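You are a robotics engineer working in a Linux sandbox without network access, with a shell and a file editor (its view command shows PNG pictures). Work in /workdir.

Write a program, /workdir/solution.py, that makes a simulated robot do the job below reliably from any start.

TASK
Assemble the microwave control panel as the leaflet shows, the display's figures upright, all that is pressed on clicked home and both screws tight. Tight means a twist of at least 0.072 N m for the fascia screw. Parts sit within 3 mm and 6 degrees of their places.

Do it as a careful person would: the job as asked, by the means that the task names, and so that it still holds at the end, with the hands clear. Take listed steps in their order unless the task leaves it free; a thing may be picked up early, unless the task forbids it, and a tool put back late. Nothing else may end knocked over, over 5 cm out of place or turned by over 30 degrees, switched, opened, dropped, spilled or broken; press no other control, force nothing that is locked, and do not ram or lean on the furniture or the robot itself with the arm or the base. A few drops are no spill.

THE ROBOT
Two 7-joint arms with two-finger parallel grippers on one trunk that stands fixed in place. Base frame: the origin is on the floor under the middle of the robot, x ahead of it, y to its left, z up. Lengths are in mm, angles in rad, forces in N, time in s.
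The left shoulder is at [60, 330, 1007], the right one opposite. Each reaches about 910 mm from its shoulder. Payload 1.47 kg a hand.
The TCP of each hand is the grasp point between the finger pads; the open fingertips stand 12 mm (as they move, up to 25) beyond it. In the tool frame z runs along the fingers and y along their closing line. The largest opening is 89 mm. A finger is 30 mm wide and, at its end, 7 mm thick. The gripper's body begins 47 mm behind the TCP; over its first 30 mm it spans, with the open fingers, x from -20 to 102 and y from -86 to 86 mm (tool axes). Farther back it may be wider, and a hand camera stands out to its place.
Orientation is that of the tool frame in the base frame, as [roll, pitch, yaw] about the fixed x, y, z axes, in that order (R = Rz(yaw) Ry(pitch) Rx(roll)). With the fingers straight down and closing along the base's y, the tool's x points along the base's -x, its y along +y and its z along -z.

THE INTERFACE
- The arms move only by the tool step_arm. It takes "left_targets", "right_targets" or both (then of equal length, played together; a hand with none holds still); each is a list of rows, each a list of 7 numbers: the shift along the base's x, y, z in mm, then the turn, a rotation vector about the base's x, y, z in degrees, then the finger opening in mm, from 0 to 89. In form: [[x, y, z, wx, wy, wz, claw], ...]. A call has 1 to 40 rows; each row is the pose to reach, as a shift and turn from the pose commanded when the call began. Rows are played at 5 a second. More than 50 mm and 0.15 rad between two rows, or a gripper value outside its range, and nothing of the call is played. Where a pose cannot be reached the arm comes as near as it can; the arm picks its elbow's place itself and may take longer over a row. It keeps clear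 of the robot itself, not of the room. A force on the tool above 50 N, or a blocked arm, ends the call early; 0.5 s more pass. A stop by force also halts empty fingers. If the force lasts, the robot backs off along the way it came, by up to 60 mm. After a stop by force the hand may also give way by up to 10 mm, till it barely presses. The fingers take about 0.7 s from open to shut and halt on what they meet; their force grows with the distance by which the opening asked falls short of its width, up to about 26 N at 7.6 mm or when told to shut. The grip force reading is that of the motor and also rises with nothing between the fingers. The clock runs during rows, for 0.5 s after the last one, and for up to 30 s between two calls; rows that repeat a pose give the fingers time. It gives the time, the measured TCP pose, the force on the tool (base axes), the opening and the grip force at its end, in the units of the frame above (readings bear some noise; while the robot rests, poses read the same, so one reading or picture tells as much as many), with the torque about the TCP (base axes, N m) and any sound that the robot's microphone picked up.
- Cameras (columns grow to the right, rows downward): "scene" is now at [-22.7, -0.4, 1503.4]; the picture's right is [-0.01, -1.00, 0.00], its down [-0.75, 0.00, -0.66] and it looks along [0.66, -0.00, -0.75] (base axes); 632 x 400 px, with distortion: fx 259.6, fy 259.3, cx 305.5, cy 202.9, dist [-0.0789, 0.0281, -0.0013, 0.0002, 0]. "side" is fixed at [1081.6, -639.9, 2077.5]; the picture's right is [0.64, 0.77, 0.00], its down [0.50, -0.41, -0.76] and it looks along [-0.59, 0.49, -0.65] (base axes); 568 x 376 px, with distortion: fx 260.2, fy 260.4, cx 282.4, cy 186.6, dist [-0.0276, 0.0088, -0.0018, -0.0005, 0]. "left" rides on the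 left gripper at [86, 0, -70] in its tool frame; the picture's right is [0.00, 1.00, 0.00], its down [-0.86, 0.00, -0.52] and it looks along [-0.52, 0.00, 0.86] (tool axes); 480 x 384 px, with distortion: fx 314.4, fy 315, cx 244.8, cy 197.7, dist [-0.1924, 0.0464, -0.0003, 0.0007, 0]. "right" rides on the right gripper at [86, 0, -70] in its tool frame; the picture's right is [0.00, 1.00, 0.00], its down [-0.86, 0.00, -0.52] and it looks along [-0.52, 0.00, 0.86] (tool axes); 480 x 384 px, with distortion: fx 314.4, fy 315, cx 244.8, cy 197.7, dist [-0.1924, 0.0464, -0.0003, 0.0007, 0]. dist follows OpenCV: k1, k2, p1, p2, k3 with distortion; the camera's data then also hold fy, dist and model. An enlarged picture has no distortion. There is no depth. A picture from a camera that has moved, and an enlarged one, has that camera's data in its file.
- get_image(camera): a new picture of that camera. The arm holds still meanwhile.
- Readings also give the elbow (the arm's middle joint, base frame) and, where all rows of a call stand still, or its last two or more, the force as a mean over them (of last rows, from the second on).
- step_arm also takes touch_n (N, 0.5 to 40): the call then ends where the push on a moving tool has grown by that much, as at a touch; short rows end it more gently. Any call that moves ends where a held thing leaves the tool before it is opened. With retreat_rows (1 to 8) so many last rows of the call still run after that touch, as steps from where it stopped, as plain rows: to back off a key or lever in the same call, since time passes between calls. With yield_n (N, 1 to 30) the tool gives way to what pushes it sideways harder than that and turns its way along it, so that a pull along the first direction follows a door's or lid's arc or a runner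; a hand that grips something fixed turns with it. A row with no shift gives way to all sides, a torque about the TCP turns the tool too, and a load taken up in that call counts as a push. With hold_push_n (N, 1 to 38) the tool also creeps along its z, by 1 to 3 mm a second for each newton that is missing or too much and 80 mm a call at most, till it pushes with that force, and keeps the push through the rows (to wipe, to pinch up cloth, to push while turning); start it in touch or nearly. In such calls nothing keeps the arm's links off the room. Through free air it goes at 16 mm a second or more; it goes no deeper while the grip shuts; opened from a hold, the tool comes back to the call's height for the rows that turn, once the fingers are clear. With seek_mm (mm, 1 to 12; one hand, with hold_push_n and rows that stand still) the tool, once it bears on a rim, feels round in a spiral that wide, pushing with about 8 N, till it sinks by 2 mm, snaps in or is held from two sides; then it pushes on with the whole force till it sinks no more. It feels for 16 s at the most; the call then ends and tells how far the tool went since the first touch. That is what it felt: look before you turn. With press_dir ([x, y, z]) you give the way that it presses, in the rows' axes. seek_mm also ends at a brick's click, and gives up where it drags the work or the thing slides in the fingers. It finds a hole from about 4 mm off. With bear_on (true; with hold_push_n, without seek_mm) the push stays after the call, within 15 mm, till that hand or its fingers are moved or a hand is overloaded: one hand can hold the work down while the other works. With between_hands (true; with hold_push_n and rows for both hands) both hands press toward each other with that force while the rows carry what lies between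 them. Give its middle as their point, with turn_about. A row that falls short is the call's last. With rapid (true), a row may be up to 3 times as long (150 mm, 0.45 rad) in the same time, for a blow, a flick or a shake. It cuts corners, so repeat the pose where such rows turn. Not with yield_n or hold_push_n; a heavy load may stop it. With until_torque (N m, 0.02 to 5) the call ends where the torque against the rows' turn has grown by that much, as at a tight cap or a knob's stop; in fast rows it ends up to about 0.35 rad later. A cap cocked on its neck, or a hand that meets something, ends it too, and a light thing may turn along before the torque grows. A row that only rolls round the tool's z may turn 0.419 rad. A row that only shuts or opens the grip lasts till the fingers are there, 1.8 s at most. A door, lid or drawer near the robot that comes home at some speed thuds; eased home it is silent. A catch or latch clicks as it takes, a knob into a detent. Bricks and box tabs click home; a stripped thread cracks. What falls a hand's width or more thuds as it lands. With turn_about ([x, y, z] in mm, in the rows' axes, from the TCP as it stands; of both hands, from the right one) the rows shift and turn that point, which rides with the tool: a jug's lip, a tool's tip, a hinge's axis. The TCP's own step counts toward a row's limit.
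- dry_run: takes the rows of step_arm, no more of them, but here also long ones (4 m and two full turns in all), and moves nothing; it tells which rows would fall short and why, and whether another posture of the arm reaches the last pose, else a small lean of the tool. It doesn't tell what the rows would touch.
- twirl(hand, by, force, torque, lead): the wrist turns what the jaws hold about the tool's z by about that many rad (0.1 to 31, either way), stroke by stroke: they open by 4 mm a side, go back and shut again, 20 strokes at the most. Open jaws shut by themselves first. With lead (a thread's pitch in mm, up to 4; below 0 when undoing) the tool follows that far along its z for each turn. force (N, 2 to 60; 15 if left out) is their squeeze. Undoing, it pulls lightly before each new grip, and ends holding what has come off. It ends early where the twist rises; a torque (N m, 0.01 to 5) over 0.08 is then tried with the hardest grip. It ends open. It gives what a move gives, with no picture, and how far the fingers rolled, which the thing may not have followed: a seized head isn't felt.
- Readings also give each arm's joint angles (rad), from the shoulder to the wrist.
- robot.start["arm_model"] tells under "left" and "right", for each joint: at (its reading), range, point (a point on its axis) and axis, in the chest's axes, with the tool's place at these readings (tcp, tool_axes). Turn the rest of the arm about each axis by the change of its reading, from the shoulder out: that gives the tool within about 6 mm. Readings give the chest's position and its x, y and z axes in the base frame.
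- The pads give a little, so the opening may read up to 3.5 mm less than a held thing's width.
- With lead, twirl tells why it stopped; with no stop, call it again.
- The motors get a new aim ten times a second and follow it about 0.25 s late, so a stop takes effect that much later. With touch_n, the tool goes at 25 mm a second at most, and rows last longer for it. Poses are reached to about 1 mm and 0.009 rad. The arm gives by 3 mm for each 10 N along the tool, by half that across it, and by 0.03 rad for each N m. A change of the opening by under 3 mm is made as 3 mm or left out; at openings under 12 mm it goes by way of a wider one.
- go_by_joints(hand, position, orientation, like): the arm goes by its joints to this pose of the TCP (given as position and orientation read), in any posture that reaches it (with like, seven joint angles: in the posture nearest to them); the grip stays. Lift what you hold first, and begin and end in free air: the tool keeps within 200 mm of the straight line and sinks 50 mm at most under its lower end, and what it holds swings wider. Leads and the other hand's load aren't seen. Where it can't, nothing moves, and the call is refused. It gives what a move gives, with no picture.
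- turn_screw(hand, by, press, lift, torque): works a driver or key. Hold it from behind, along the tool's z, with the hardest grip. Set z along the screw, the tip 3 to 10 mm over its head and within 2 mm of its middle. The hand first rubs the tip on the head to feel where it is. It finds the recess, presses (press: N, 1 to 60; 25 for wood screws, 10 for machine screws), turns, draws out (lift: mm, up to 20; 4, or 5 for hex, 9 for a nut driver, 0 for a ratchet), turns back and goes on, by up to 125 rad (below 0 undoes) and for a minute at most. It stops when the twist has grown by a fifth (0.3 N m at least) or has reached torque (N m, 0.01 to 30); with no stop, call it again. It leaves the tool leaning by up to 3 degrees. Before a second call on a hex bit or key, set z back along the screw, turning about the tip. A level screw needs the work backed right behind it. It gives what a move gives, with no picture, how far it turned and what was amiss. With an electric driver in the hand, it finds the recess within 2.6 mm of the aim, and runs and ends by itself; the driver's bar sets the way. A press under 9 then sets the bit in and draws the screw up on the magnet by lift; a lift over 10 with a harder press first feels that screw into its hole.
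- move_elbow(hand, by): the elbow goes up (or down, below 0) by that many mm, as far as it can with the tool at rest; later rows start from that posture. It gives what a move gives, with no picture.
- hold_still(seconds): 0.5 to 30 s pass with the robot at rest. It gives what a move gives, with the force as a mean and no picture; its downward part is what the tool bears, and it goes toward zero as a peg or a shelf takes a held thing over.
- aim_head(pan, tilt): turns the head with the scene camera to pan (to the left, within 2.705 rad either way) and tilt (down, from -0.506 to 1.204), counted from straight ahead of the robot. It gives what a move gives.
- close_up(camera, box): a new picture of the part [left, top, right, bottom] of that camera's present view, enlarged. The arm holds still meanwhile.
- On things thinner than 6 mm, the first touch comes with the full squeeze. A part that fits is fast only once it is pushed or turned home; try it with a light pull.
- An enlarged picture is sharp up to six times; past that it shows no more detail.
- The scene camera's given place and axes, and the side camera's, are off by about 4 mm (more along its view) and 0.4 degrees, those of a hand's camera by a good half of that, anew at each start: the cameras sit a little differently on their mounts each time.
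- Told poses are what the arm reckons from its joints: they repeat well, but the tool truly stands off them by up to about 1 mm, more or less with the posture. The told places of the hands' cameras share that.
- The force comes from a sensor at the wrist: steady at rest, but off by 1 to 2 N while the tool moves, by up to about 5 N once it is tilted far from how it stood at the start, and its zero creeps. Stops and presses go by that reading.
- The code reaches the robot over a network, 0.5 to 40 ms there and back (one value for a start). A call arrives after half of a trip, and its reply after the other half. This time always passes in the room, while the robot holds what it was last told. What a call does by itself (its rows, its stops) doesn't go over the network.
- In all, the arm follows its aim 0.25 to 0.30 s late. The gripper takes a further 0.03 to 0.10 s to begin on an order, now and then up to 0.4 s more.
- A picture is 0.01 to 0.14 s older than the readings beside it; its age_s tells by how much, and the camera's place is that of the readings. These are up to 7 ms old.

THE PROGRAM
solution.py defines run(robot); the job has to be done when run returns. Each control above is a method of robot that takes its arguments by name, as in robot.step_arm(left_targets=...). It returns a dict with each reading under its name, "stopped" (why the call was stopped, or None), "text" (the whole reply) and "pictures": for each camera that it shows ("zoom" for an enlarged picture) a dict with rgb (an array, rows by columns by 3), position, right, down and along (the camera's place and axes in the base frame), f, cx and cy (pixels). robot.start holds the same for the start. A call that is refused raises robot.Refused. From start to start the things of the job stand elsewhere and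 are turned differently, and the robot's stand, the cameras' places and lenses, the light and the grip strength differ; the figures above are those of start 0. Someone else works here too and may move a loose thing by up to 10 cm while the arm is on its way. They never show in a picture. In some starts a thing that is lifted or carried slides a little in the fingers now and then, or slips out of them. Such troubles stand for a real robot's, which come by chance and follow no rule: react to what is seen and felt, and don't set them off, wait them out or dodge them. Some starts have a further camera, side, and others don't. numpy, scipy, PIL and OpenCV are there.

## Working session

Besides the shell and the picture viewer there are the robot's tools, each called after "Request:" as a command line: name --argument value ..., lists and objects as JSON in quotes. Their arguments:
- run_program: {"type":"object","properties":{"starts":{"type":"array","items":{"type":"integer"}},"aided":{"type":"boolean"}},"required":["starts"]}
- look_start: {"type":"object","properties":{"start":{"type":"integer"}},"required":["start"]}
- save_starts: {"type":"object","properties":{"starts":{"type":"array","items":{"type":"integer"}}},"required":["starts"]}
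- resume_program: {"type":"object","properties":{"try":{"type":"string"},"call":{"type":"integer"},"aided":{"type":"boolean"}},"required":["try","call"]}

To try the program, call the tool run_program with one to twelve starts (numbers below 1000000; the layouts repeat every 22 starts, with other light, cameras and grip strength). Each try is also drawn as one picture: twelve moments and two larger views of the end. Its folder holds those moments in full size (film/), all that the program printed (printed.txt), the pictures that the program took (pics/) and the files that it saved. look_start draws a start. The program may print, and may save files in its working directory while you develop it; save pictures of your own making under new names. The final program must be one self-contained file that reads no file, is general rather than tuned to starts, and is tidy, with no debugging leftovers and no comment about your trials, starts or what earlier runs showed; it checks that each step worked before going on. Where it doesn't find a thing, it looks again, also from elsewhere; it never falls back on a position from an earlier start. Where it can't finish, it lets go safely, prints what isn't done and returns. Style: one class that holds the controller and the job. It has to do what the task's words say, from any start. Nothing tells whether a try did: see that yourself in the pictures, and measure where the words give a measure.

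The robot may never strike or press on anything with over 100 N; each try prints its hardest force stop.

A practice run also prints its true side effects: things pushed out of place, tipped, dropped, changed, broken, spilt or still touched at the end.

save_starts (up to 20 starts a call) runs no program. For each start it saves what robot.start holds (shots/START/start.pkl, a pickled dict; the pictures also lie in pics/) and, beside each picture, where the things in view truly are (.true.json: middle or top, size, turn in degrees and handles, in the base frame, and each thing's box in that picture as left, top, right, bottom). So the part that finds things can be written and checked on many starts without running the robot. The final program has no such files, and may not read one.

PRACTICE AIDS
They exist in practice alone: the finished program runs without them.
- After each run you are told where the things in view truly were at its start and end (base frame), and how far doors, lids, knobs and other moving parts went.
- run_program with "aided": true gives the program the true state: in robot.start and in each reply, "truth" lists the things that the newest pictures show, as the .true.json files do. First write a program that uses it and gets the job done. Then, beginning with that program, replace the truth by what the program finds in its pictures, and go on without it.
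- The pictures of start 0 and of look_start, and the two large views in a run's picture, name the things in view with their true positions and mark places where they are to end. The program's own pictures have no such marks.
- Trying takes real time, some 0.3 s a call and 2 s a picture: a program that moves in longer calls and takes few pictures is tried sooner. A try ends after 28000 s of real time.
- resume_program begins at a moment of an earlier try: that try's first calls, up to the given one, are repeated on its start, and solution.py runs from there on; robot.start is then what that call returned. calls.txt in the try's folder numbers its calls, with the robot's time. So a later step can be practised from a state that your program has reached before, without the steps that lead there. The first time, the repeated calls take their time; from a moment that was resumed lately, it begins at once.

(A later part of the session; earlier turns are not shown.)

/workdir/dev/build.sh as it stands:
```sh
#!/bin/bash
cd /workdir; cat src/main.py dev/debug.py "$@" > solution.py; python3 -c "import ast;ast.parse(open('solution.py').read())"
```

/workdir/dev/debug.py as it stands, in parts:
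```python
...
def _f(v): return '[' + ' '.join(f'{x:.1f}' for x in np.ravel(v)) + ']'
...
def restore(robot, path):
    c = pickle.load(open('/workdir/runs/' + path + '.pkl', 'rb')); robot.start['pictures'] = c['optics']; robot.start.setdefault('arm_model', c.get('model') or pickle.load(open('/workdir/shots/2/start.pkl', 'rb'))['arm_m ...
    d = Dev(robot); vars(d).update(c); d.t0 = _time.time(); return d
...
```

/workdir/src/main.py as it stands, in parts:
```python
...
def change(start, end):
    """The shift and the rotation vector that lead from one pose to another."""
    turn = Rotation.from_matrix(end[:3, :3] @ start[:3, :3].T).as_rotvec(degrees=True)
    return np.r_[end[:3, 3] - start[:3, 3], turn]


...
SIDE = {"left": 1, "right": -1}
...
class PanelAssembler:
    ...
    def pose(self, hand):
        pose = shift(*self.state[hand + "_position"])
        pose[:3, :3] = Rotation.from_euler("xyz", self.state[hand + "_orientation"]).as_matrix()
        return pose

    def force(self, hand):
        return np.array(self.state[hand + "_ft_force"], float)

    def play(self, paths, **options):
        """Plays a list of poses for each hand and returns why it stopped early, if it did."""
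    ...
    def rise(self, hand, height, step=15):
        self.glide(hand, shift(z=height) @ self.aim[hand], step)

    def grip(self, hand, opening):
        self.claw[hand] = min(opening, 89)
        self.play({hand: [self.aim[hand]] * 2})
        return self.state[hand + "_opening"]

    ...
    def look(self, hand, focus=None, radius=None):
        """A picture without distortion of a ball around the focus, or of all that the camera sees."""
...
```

Request:
resume_program --try "029_start2" --call 55 --aided true

```text
start 2: the program ran to its end; ended at 81 s after 4 calls; force stops 0; side effects: cp board is still touched; picture: runs/031_start2/film.png
truly, at the start (base frame, mm): panel housing middle [600.0, 32.0, 759.0], turned -97.0 degrees; panel circuit board middle [718.0, 21.0, 768.0], turned -87.0 degrees; panel fascia middle [824.0, -54.0, 755.0], turned -93.0 degrees; display module middle [612.0, 343.0, 751.0], turned -100.0 degrees; plug-in relay middle [732.0, 205.0, 748.0], turned -79.0 degrees; plug-in relay middle [568.0, 387.0, 748.0], turned -124.0 degrees; buzzer middle [678.0, 403.0, 747.0], turned -108.0 degrees; blue panel button middle [549.0, -196.0, 746.0], turned -95.0 degrees; yellow panel button middle [611.0, -200.0, 746.0], turned -116.0 degrees; white panel button middle [664.0, -299.0, 746.0], turned -104.0 degrees; red panel button middle [653.0, -212.0, 746.0], turned -93.0 degrees; green panel button middle [592.0, -274.0, 746.0], turned -109.0 degrees; panel knob middle [676.0, 345.0, 748.0], turned -118.0 degrees; panel knob middle [744.0, 299.0, 748.0], turned -100.0 degrees; fascia screw middle [704.0, -194.0, 757.0], turned -75.0 degrees; fascia screw middle [713.0, -229.0, 757.0], turned -75.0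 degrees
truly, at the end (base frame, mm): panel housing middle [600.0, 32.0, 759.0], turned -97.0 degrees; panel circuit board middle [600.0, 32.0, 781.0], turned -97.0 degrees; panel fascia middle [824.0, -54.0, 755.0], turned -93.0 degrees; display module middle [612.0, 343.0, 751.0], turned -100.0 degrees; plug-in relay middle [732.0, 205.0, 748.0], turned -79.0 degrees; blue panel button middle [549.0, -196.0, 746.0], turned -95.0 degrees; yellow panel button middle [611.0, -200.0, 746.0], turned -116.0 degrees; white panel button middle [664.0, -299.0, 746.0], turned -104.0 degrees; red panel button middle [653.0, -212.0, 746.0], turned -93.0 degrees; green panel button middle [592.0, -274.0, 746.0], turned -109.0 degrees; panel knob middle [676.0, 345.0, 748.0], turned -118.0 degrees; panel knob middle [744.0, 299.0, 748.0], turned -100.0 degrees; fascia screw middle [704.0, -194.0, 757.0], turned -75.0 degrees; fascia screw middle [713.0, -229.0, 757.0], turned -75.0 degrees; board rest middle [718.0, 21.0, 745.0], turned -87.0 degrees; fascia screw block middle [708.0, -211.0, 748.0], turned -75.0 degrees
[{'name': 'panel housing', 'centre': [600.0, 32.0, 759.0], 'size': [352.0, 72.0, 39.0], 'yaw': -97.0, 'tilt': 0, 'foot_top_z': [740.0, 779.0]}, {'name': 'panel circuit board', 'centre': [600.0, 32.0, 781.0], 'size': [292.0, 44.0, 36.0], 'yaw': -97.0, 'tilt': 1, 'foot_top_z': [762.0, 800.0]}, {'name': 'board rest', 'centre': [718.0, 21.0, 745.0], 'size': [192.0, 48.0, 10.0], 'yaw': -87.0, 'tilt': 0, 'foot_top_z': [740.0, 750.0]}]
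```

View /workdir/runs/031_start2/x.png

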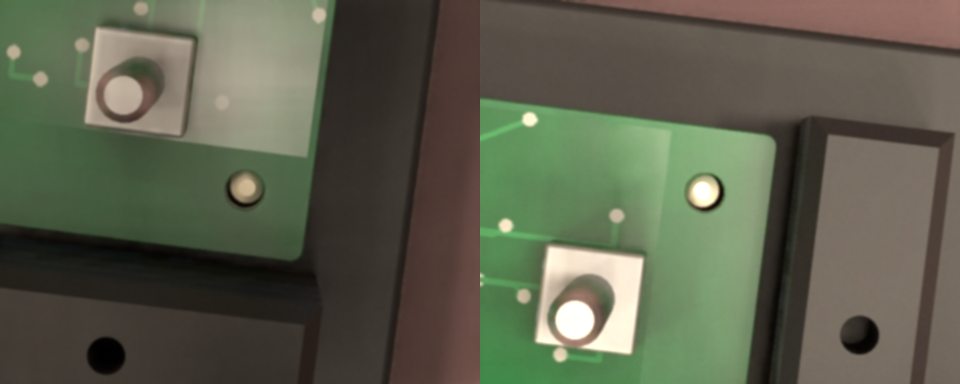

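```bash
cd /workdir; cat > /tmp/x.py <<'E'
def run(robot):
    d = restore(robot, '029_start2/cp33'); d.aim = {h: d.pose(h) for h in SIDE}; d.claw['left'] = 0; h = 'left'; T = d.pose(h)
    for f in (3, 3, 5, 5, 8, 2):
        d.play({h: [d.aim[h]] * 8}, hold_push_n=f, yield_n=1, press_dir=[0, 0, -1]); print(f, _f(change(T, d.pose(h))), d.force(h), d.state['left_torque'])
    d.grip(h, 32); d.rise(h, 50); d.look(h)
    print([t for t in d.truth if 'board' in t['name']][0])
E
dev/build.sh /tmp/x.py
```

```text
(no output)
```

Request:
resume_program --try "029_start2" --call 55 --aided true

```text
start 2: the program ran to its end; ended at 91 s after 9 calls; force stops 0; side effects: none; picture: runs/032_start2/film.png
truly, at the start (base frame, mm): panel housing middle [600.0, 32.0, 759.0], turned -97.0 degrees; panel circuit board middle [718.0, 21.0, 768.0], turned -87.0 degrees; panel fascia middle [824.0, -54.0, 755.0], turned -93.0 degrees; display module middle [612.0, 343.0, 751.0], turned -100.0 degrees; plug-in relay middle [732.0, 205.0, 748.0], turned -79.0 degrees; plug-in relay middle [568.0, 387.0, 748.0], turned -124.0 degrees; buzzer middle [678.0, 403.0, 747.0], turned -108.0 degrees; blue panel button middle [549.0, -196.0, 746.0], turned -95.0 degrees; yellow panel button middle [611.0, -200.0, 746.0], turned -116.0 degrees; white panel button middle [664.0, -299.0, 746.0], turned -104.0 degrees; red panel button middle [653.0, -212.0, 746.0], turned -93.0 degrees; green panel button middle [592.0, -274.0, 746.0], turned -109.0 degrees; panel knob middle [676.0, 345.0, 748.0], turned -118.0 degrees; panel knob middle [744.0, 299.0, 748.0], turned -100.0 degrees; fascia screw middle [704.0, -194.0, 757.0], turned -75.0 degrees; fascia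 screw middle [713.0, -229.0, 757.0], turned -75.0 degrees
truly, at the end (base frame, mm): panel housing middle [600.0, 32.0, 759.0], turned -97.0 degrees; panel circuit board middle [600.0, 32.0, 774.0], turned -97.0 degrees; panel fascia middle [824.0, -54.0, 755.0], turned -93.0 degrees; display module middle [612.0, 343.0, 751.0], turned -100.0 degrees; plug-in relay middle [732.0, 205.0, 748.0], turned -79.0 degrees; plug-in relay middle [568.0, 387.0, 748.0], turned -124.0 degrees; blue panel button middle [549.0, -196.0, 746.0], turned -95.0 degrees; yellow panel button middle [611.0, -200.0, 746.0], turned -116.0 degrees; red panel button middle [653.0, -212.0, 746.0], turned -93.0 degrees; green panel button middle [592.0, -274.0, 746.0], turned -109.0 degrees; panel knob middle [676.0, 345.0, 748.0], turned -118.0 degrees; panel knob middle [744.0, 299.0, 748.0], turned -100.0 degrees; board rest middle [718.0, 21.0, 745.0], turned -87.0 degrees; fascia screw block middle [708.0, -211.0, 748.0], turned -75.0 degrees; purple screwdriver middle [626.0, -387.0, 755.0], turned 22.0 degrees; leaflet middle [1019.0, -47.0, 873.0], turned -98.0 degrees
3 [-0.3 0.2 -6.9 -0.1 0.5 0.1] [-0.6  0.7 -0.3] [-0.06, -0.05, 0.08]
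3 [-0.6 0.4 -7.2 -0.2 0.5 0.2] [0.4 0.6 2.5] [-0.08, -0.01, 0.07]
5 [-0.2 0.4 -7.2 -0.3 0.6 0.1] [-0.4  0.8  4.6] [0.28, -0.15, 0.12]
5 [-0.2 0.6 -7.3 -0.7 0.7 0.1] [-0.4  0.5  4.3] [0.34, -0.16, 0.19]
8 [-0.2 0.6 -7.3 -0.8 0.6 0.1] [-0.4  1.   7. ] [0.36, -0.18, 0.23]
2 [0.0 1.2 -6.3 -1.4 0.8 -0.1] [ 0.2 -0.2  1.8] [0.24, -0.08, 0.19]
{'name': 'panel circuit board', 'centre': [600.0, 32.0, 774.0], 'size': [292.0, 44.0, 36.0], 'yaw': -97.0, 'tilt': 0, 'foot_top_z': [756.0, 791.0]}
```

```bash
cd /workdir && wc src/main.py && sed -n 1,420p src/main.py
```

```text
  771  5081 40656 src/main.py
"""Assembles the microwave control panel with two arms and their hand cameras.

Lengths are in mm, angles in degrees and poses are 4 x 4 matrices. A part's frame lies in the middle
of its underside, with u along it, v across it and z up.
"""
from itertools import product
from types import SimpleNamespace

import cv2
import numpy as np
from numpy.linalg import inv, norm
from scipy.optimize import linear_sum_assignment
from scipy.spatial.transform import Rotation


def shift(x=0.0, y=0.0, z=0.0):
    return motion([x, y, z, 0, 0, 0])


def spin(x=0.0, y=0.0, z=0.0):
    return motion([0, 0, 0, x, y, z])


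def motion(six):
    """The pose of a shift and a rotation vector."""
    pose = np.eye(4)
    pose[:3, :3] = cv2.Rodrigues(np.radians(np.array(six[3:], float)))[0]
    pose[:3, 3] = six[:3]
    return pose


def change(start, end):
    """The shift and the rotation vector that lead from one pose to another."""
    turn = Rotation.from_matrix(end[:3, :3] @ start[:3, :3].T).as_rotvec(degrees=True)
    return np.r_[end[:3, 3] - start[:3, 3], turn]


def moved(pose, six):
    """The pose, shifted and turned about its own origin."""
    result = spin(*six[3:]) @ pose
    result[:3, 3] = pose[:3, 3] + six[:3]
    return result


def carry(pose, points):
    return np.asarray(points, float) @ pose[:3, :3].T + pose[:3, 3]


def placed(shape, u, v, z):
    return [(a + u, b + v, c, d, low + z, high + z) for a, b, c, d, low, high in shape]


# A shape lists blocks as (u, v, half length, half width, bottom, top). A block without a width is
# round, and one without a height is a mark or a hole in a surface.
ENDS = (-1, 1)
STEMS = (-13, 13, 39, 65, 91)
SHAPES = {
    "housing": [(0, 0, 176, 36, 3.3, 10.9)]
    + [(158 * end, 0, 8.5, 24.5, 12, 36.3) for end in ENDS]
    + [(158 * end, 0, 6.45, 22.5, 39.2, 39.2) for end in ENDS]
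    + [(158 * end, 0, 2.15, 0, 39.2, 39.2) for end in ENDS]
    + [(138 * end, 14, 2.1, 0, 16.3, 23) for end in ENDS],
    "board": [(0, 0, 146, 22, 0, 1.6), (-11.2, 8.35, 12.9, 10.35, 1.6, 19.3)]
    + [(138 * end, 14, 2.3, 0, 1.6, 1.6) for end in ENDS]
    + [(126 * end, 0, 6, 6, 1.6, 9.6) for end in ENDS]
    + [(126 * end, 0, 3, 0, 9.6, 34.3) for end in ENDS]
    + [(u, -12, 5, 5, 1.6, 5.6) for u in STEMS]
    + [(u, -12, 2.4, 0, 5.6, 32.2) for u in STEMS]
    + [(u, 11, 5.3, 1.8, 1.6, 6.6) for u in (30.85, 68.6)]
    + [(-70, 0, 15.8, 1.9, 1.6, 6.1), (103.3, 12, 2.2, 0, 1.6, 6.6)],
    "fascia": [(0, 0, 170, 28, 0, 29.5), (-70, 0, 29.1, 13.1, 29.5, 29.5)]
    + [(158 * end, 0, 2.6, 0, 29.5, 29.5) for end in ENDS]
    + [(126 * end, 0, 3.95, 0, 29.5, 29.5) for end in ENDS]
    + [(u, -12, 3.46, 0, 29.5, 29.5) for u in STEMS]
    + [(u, 11.2, 7.9, 1.5, 29.5, 29.5) for u in STEMS],
    "display": [(0, 0, 27.9, 11.9, 0, 22.6)],
    "relay": [(0, 0, 9.9, 6.9, 0, 16.5)],
    "buzzer": [(0, 0, 6.9, 0, 0, 13.5), (0, 0, 1.2, 0, 13.5, 13.5)],
    "knob": [(0, 0, 14.8, 0, 0, 16.4), (0, 0, 12.45, 0, 16.6, 16.6)],
    "button": [(0, 0, 7.65, 0, 0, 11.45)],
    "screw": [(0, 0, 4.4, 0, 14, 16.8), (0, 0, 2.5, 0, 1.5, 14)],
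    "block": [(0, 0, 35, 16, 1.4, 17.3)],
}

# Colours as (brightness, red over green, blue over green): logarithms, relative to the table's.
PALETTE = [
    ("table", 0, 0, 0), ("table", -0.22, 0, 0), ("dark", -0.6, -0.16, 0), ("dark", -1.1, -0.03, 0),
    ("grey", 0.05, -0.2, 0), ("white", 0.6, -0.19, 0), ("wood", 0, 0.04, -0.37),
    ("orange", -0.15, 0.38, -0.7), ("orange", 0.1, 0.27, -0.35), ("yellow", 0.2, -0.05, -0.85), ("red", -0.15, 0.6, -0.03),
    ("green", -0.35, -0.65, -0.42), ("blue", -0.1, -0.43, 0.38), ("mint", -0.2, -0.55, -0.05),
    ("violet", -0.3, 0, 0.35),
]
TONE = np.float32([[0.1, 1, 0], [0.1, -1, -1], [0.1, 0, 1]])
BUTTONS = ("blue", "yellow", "white", "red", "green")


def kind(shape, colours, side, *, handle=0, floor=3.0, stands=0.0, symmetry=360, home=None):
    """A kind of part: where it is looked for first, which block the fingers take and how far above
    that block's foot they end, how high it stands, and the turn that leaves it the same."""
    return SimpleNamespace(shape=SHAPES[shape], colours=colours, side=side, handle=SHAPES[shape][handle],
                           floor=floor, stands=stands, symmetry=symmetry)


KINDS = {
    "housing": kind("housing", ("dark",), 0),
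    "board": kind("board", ("green", "mint", "yellow"), 0, handle=1, floor=5.5, stands=10),
    "fascia": kind("fascia", ("grey", "white"), 0),
    "block": kind("block", ("wood",), -1, symmetry=180),
    "screw": kind("screw", (), -1, floor=-3.2, stands=8, symmetry=15),
    "display": kind("display", ("dark", "grey", "white", "mint"), 1),
    "relay": kind("relay", ("orange",), 1, symmetry=180),
    "buzzer": kind("buzzer", ("dark", "grey"), 1, symmetry=15),
    "knob": kind("knob", ("dark", "grey", "white"), 1, symmetry=15),
    **{colour + " button": kind("button", (colour,), -1, symmetry=15) for colour in BUTTONS},
}

# Where the parts belong, in the housing's frame.
BOARD_SEAT = (0, 0, 16)
BOARD_PARTS = [("display", (-70, 0, 17.6)), ("buzzer", (103.3, 12, 17.6)),
               ("relay", (30.85, 11, 17.6)), ("relay", (68.6, 11, 17.6))]
FASCIA_SEAT = (0, 0, 12)
FASCIA_TOP = 41.5
SCREW_SEATS = {"left": (-158, 0, 32.3), "right": (158, 0, 32.3)}
BUTTON_SEATS = [(u, -12, 43) for u in STEMS]
KNOB_SEATS = [(126 * end, 0, 43.7) for end in ENDS]

SIDE = {"left": 1, "right": -1}
TABLE = 740.0
CRUISE = 885.0
REACH = 640.0
FINGERS_DOWN = spin(z=90) @ spin(x=180)
LOOKOUTS = [("left", 570, 320), ("left", 570, 30), ("right", 570, -250),
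            ("right", 640, -60), ("left", 660, 220), ("right", 660, -330), ("left", 520, 420)]
MAP = np.stack(np.meshgrid(np.arange(440, 1000, 2.0), np.arange(-640, 640, 2.0), indexing="ij"), -1)
FLAT = (20, 20, 2, 0, 0, 20)
LENS_SLACK = np.array([2.5, 2.5, 4, 0.25, 0.25, 0.25, 0.005])
TRIES = 5


class PanelAssembler:
    """The robot's controller and the job. A step that did not work raises RuntimeError."""

    def __init__(self, robot):
        self.robot, self.state = robot, dict(robot.start)
        self.aim = {hand: self.pose(hand) for hand in SIDE}
        self.claw = {hand: min(89.0, self.state[hand + "_opening"]) for hand in SIDE}
        self.optics = {hand: robot.start["pictures"][hand] for hand in SIDE}
        self.mount = {}
        for hand, picture in self.optics.items():
            camera = shift(*picture["position"])
            camera[:3, :3] = Rotation.from_matrix(
                np.c_[picture["right"], picture["down"], picture["along"]]).as_matrix()
            self.mount[hand] = inv(self.aim[hand]) @ camera
        self.lens = {hand: np.zeros(7) for hand in SIDE}
        self.clicks = 0
        self.held = {}
        self.panel = None

    # Moving

    def call(self, control, **arguments):
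        reply = getattr(self.robot, control)(**arguments)
        self.state.update(reply)
        self.clicks += any(sound in str(reply.get("heard")) for sound in ("snap", "click"))
        return reply

    def pose(self, hand):
        pose = shift(*self.state[hand + "_position"])
        pose[:3, :3] = Rotation.from_euler("xyz", self.state[hand + "_orientation"]).as_matrix()
        return pose

    def force(self, hand):
        return np.array(self.state[hand + "_ft_force"], float)

    def play(self, paths, **options):
        """Plays a list of poses for each hand and returns why it stopped early, if it did."""
        rows = {hand + "_targets": [[*change(self.aim[hand], pose).tolist(), float(self.claw[hand])] for pose in path]
                for hand, path in paths.items()}
        stopped = self.call("step_arm", **rows, **options)["stopped"]
        for hand, path in paths.items():
            astray = norm(change(path[-1], self.pose(hand))[:3]) > 8
            self.aim[hand] = self.pose(hand) if stopped or astray or "hold_push_n" in options else path[-1]
        return stopped

    @staticmethod
    def way(start, end, step, count=1):
        """Poses on the straight way between two, at most a step apart."""
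        six = change(start, end)
        count = max(count, int(np.ceil(max(norm(six[:3]) / step, norm(six[3:]) / 8))))
        return [moved(start, six * index / count) for index in range(1, count + 1)]

    def glide(self, hand, goal, step=30, **options):
        return self.play({hand: self.way(self.aim[hand], goal, step)}, **options)

    def rise(self, hand, height, step=15):
        self.glide(hand, shift(z=height) @ self.aim[hand], step)

    def grip(self, hand, opening):
        self.claw[hand] = min(opening, 89)
        self.play({hand: [self.aim[hand]] * 2})
        return self.state[hand + "_opening"]

    def push(self, hand, force):
        """Presses down with this force, giving way sideways, and eases off again."""
        for newtons in (force, 2):
            self.play({hand: [self.aim[hand]] * 12}, hold_push_n=newtons, yield_n=1, press_dir=[0, 0, -1])

    @staticmethod
    def stretch(hand, pose):
        """How far the wrist's centre is from the shoulder with the tool at this pose."""
        arm = carry(pose, (0, 0, -247)) - (60, 330 * SIDE[hand], 1007)
        along = arm @ pose[:3, 2]
        return np.hypot(along, norm(arm - along * pose[:3, 2]) - 76)

    @staticmethod
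    def twist(hand, pose):
        """How far the hand's camera is turned from facing away from the shoulder."""
        arm = complex(pose[0, 3] - 60, pose[1, 3] - 330 * SIDE[hand])
        return np.angle(complex(-pose[1, 1], pose[0, 1]) / arm, deg=True)

    def reachable(self, hand, pose):
        return abs(self.twist(hand, pose)) < 125 and all(
            self.stretch(hand, shift(z=height) @ pose) < REACH for height in (0, 45))

    def overhead(self, hand, pose):
        """The pose raised to a height fit for travel, and drawn in as far as the arm needs."""
        pose = shift(z=max(0, CRUISE - pose[2, 3])) @ pose
        while self.stretch(hand, pose) > REACH:
            inward = (60, 330 * SIDE[hand]) - pose[:2, 3]
            pose = shift(*4 * inward / norm(inward)) @ pose
        return pose

    def posture(self, hand, goal):
        """Joint angles that reach the pose with the elbow up."""
        model = self.robot.start["arm_model"][hand]
        limits = np.array(model["range"]) + (0.12, -0.12)
        home = shift(*model["tcp"])
        home[:3, :3] = Rotation.from_matrix(np.array(model["tool_axes"]).T).as_matrix()
        bearing = np.arctan2(goal[1, 3] - 330 * SIDE[hand], goal[0, 3] - 60)
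        angles = np.array([-SIDE[hand] * bearing, 0.5, 0, 1.5, 0, 1.0, SIDE[hand] * np.radians(self.twist(hand, goal))])
        for _ in range(60):
            link, points, axes = shift(*self.state["chest position"]), [], []
            for point, axis, turn in zip(np.array(model["point"]), np.array(model["axis"]), angles - model["at"]):
                points.append(carry(link, point)), axes.append(link[:3, :3] @ axis)
                link = link @ shift(*point) @ spin(*np.degrees(turn) * axis) @ shift(*-point)
            error = change(link @ home, goal) * (1, 1, 1, 3.5, 3.5, 3.5)
            if norm(error) < 0.1:
                break
            slopes = np.c_[np.cross(axes, carry(link, home[:3, 3]) - points), 200 * np.array(axes)].T
            step = slopes.T @ np.linalg.solve(slopes @ slopes.T + 25 * np.eye(6), error)
            angles = np.clip(angles + step * min(1, 0.3 / abs(step).max()), *limits.T)
        return angles.tolist()

    def swing(self, hand, goal):
        """Takes the hand to the place over the goal, high above everything on the table."""
        if self.aim[hand][2, 3] < CRUISE - 5:
            self.glide(hand, self.overhead(hand, self.aim[hand]))
        goal = self.overhead(hand, goal)
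        if abs(change(self.aim[hand], goal)).max() < 0.1:
            return
        stopped = self.call("go_by_joints", hand=hand, position=goal[:3, 3].tolist(), like=self.posture(hand, goal),
                            orientation=Rotation.from_matrix(goal[:3, :3]).as_euler("xyz").tolist())["stopped"]
        self.aim[hand] = self.pose(hand) if stopped else goal
        if stopped:
            raise RuntimeError(f"the {hand} arm stopped on its way: {stopped}")

    def park(self, hand):
        self.swing(hand, shift(430, 480 * SIDE[hand], 1000) @ spin(x=180))

    def travel(self, hand, goal):
        self.park("right" if hand == "left" else "left")
        self.swing(hand, goal)

    # Seeing

    def look(self, hand, focus=None, radius=None):
        """A picture without distortion of a ball around the focus, or of all that the camera sees."""
        optics, lens = self.optics[hand], self.lens[hand]
        size = np.array(optics["rgb"].shape[1::-1], float)
        middle = half = size / 2
        if focus is not None:
            local = carry(inv(self.pose(hand) @ self.mount[hand]), focus)
            slope = local[:2] / local[2]
            bend = 1 + optics["dist"][0] * (slope @ slope) + optics["dist"][1] * (slope @ slope) ** 2
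            half = size * np.clip(radius * optics["f"] / local[2] / size[1], 1 / 12, 1 / 2)
            middle = np.clip(optics["f"] * bend * slope + (optics["cx"], optics["cy"]), half, size - half)
        picture = self.call("close_up", camera=hand, box=np.r_[middle - half, middle + half].tolist())["pictures"]["zoom"]
        image = picture["rgb"].astype(np.float32)
        image *= 140 / np.percentile(image.mean(2), 90)
        tool, gap = self.pose(hand), self.state[hand + "_opening"] / 2
        blockers = [([(0, (gap + 7) * end, 15, 7, -47, self.fingertips(2 * gap)) for end in ENDS], tool)]
        if hand in self.held:
            blockers.append((self.held[hand].kind.shape, tool @ self.held[hand].in_hand))
        return SimpleNamespace(image=cv2.GaussianBlur(image, (0, 0), 0.5 if half[0] > 150 else 1.0), tool=tool,
                               camera=tool @ self.mount[hand] @ motion(lens[:6]), f=picture["f"] * (1 + lens[6]),
                               centre=np.array([picture["cx"], picture["cy"]]), blockers=blockers, jolt=np.zeros(3))

    def facing(self, hand, focus, distance, axes):
        """The pose with these axes from which the hand's camera looks at the focus."""
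        camera = axes @ self.mount[hand]
        return shift(*(focus - distance * camera[:3, 2] - camera[:3, 3])) @ axes

    @staticmethod
    def project(view, camera, points):
        local = carry(inv(camera), points)
        return local[..., :2] / np.maximum(local[..., 2:], 1) * view.f + view.centre

    @staticmethod
    def sample(image, pixels):
        pixels = pixels.astype(np.float32)
        return cv2.remap(image, pixels[..., 0], pixels[..., 1], cv2.INTER_LINEAR)

    @staticmethod
    def outline(shape, eye):
        """Points on the edges of a shape as seen from the eye, and the edges' directions."""
        lines, rows = [], []
        for u, v, length, width, low, high in shape:
            if width:
                posts = [(u + i * length, v + j * width) for i, j in ((1, 1), (-1, 1), (-1, -1), (1, -1))]
                lines += [((*posts[i - 1], z), (*posts[i], z)) for i in range(4) for z in {low, high}]
            else:
                angle = np.linspace(0, 2 * np.pi, int(10 + 3 * length), endpoint=False)
                cos, sin = np.cos(angle), np.sin(angle)
                rows += [np.c_[u + length * cos, v + length * sin, z + 0 * cos, -sin, cos, 0 * cos]
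                         for z in {low, high}]
                way = complex(eye[0] - u, eye[1] - v)
                flanks = np.angle(way) + np.arccos(min(1, length / abs(way))) * np.array(ENDS)
                posts = np.c_[u + length * np.cos(flanks), v + length * np.sin(flanks)]
            lines += [((*post, low), (*post, high)) for post in posts if high - low > 3]
        for start, end in np.array(lines, float):
            size = norm(end - start)
            steps = np.linspace(0, 1, int(3 + size / (1.5 + size / 100)))[1:-1, None]
            rows.append(np.c_[start + steps * (end - start), (end - start) / size + 0 * steps])
        return np.hsplit(np.vstack(rows), 2)

    @staticmethod
    def hidden(shape, points, eye, give=0.12):
        """Which points the shape hides from the eye."""
        ray = eye - points + 1e-7
        result = np.zeros(len(points), bool)
        for u, v, length, width, low, high in shape:
            if high == low:
                continue
            first = ((u - length + give, v - (width or length) + give, low + give) - points) / ray
            second = ((u + length - give, v + (width or length) - give, high - give) - points) / ray
            near, far = np.minimum(first, second).max(1), np.maximum(first, second).min(1)
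            if not width:
                offset, flat = points[:, :2] - (u, v), (ray[:, :2] ** 2).sum(1)
                middle = -(offset * ray[:, :2]).sum(1) / flat
                half = middle ** 2 - ((offset ** 2).sum(1) - (length - give) ** 2) / flat
                half = np.sqrt(np.maximum(half, 0))
                near, far = np.maximum(near, middle - half), np.minimum(far, middle + half)
            result |= (far > np.maximum(near, 0)) & (near < 1)
        return result

    def visible(self, view, shape, pose):
        """The camera in the part's frame, and the edge points that it sees with their directions."""
        camera = inv(pose) @ view.camera
        eye = camera[:3, 3]
        points, along = self.outline(shape, eye)
        pixels = self.project(view, camera, points)
        across = np.cross(along, points - eye)
        keep = (pixels > 8).all(1) & (pixels < np.array(view.image.shape[1::-1]) - 8).all(1)
        keep &= norm(across, axis=1) > 0.25 * norm(points - eye, axis=1)
        keep[keep] = ~self.hidden(shape, points[keep], eye)
        for blocker, place in view.blockers:
            local = inv(place) @ pose
            keep[keep] = ~self.hidden(blocker, carry(local, points[keep]), carry(local, eye), -1)
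        return camera, points[keep], along[keep], across[keep] / norm(across[keep], axis=1)[:, None]

    def search(self, shape, pose, views, span, twist):
        """Shifts and turns the pose over a grid till the shape's edges lie best on the pictures'."""
        step = max(0.75, span / 10)
        steps = np.arange(-round(span / step), round(span / step) + 1) * step
        offsets = np.array(list(product(steps, steps, [0])))
        seen = [(view, *self.visible(view, shape, pose)) for view in views]
        cloud = np.vstack([entry[2] for entry in seen])
        if len(cloud) < 12:
            return pose
        pivot = cloud.mean(0)
        count = int(np.radians(twist) * norm((cloud - pivot)[:, :2], axis=1).max() / (1.5 * step))
        turns = [shift(*pivot) @ spin(z=angle) @ shift(*-pivot)
                 for angle in np.arange(-count, count + 1) * twist / max(count, 1)]
        score = np.zeros((len(turns), len(offsets)))
        for view, camera, points, along, _ in seen:
            if not len(points):
                continue
            points, along = points[::1 + len(cloud) // 500], along[::1 + len(cloud) // 500]
            zoom = min(1, 1.7 / step * norm(points.mean(0) - camera[:3, 3]) / view.f)
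            image = cv2.resize(view.image, None, fx=zoom, fy=zoom, interpolation=cv2.INTER_AREA)
            slope = (cv2.Sobel(image, -1, 1, 0) + 1j * cv2.Sobel(image, -1, 0, 1)) / 8
            field = (slope ** 2).sum(2) / ((abs(slope) ** 2).sum(2) + 12)
            field = cv2.GaussianBlur(np.dstack([field.real, field.imag]), (0, 0), 0.8)
            for row, turn in zip(score, turns):
                pixels = self.project(view, camera, carry(turn, points))
                way = (self.project(view, camera, carry(turn, points + along)) - pixels) @ (1, 1j)
                way = (way / abs(way)) ** 2
                pixels = self.project(view, camera, (carry(turn, points) + offsets[:, None]).reshape(-1, 3))
                found = self.sample(field, (pixels.reshape(len(offsets), -1, 2) + 0.5) * zoom - 0.5)
                row -= found[..., 0] @ way.real + found[..., 1] @ way.imag
        turn, offset = np.unravel_index(score.argmax(), score.shape)
        return pose @ shift(*offsets[offset]) @ turns[turn]

    def edges(self, view, shape, pose, window):
        """For each visible edge point: how far off the picture's edge lies, and how clear it is."""
        camera, points, along, across = self.visible(view, shape, pose)
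        if not len(points):
            return camera, points, across, np.zeros(0), np.zeros(0)
        pixel = norm(points - camera[:3, 3], axis=1).mean() / view.f
        window = max(window, 2.5 * pixel)
        step = max(0.6 * pixel, 0.08)
        reach = np.arange(-int(window / step) - 2, int(window / step) + 3) * step
        probes = points[:, None] + reach[:, None] * across[:, None]
        profile = sum(self.sample(view.image, self.project(view, camera, probes + side * along[:, None]))
                      for side in (-0.4, 0, 0.4)) / 3
        slope = norm(profile[:, 2:] - profile[:, :-2], axis=2) / (2 * step) * max(pixel, 0.15)
        before, here, after = slope[:, :-2], slope[:, 1:-1], slope[:, 2:]
        peaks = here * ((here >= before) & (here > after))
        index = np.argmax(np.sqrt(peaks) * np.exp(-0.7 * (reach[2:-2] / window) ** 2), 1)
        before, here, after, peaks = (values[np.arange(len(index)), index] for values in (before, here, after, peaks))
```

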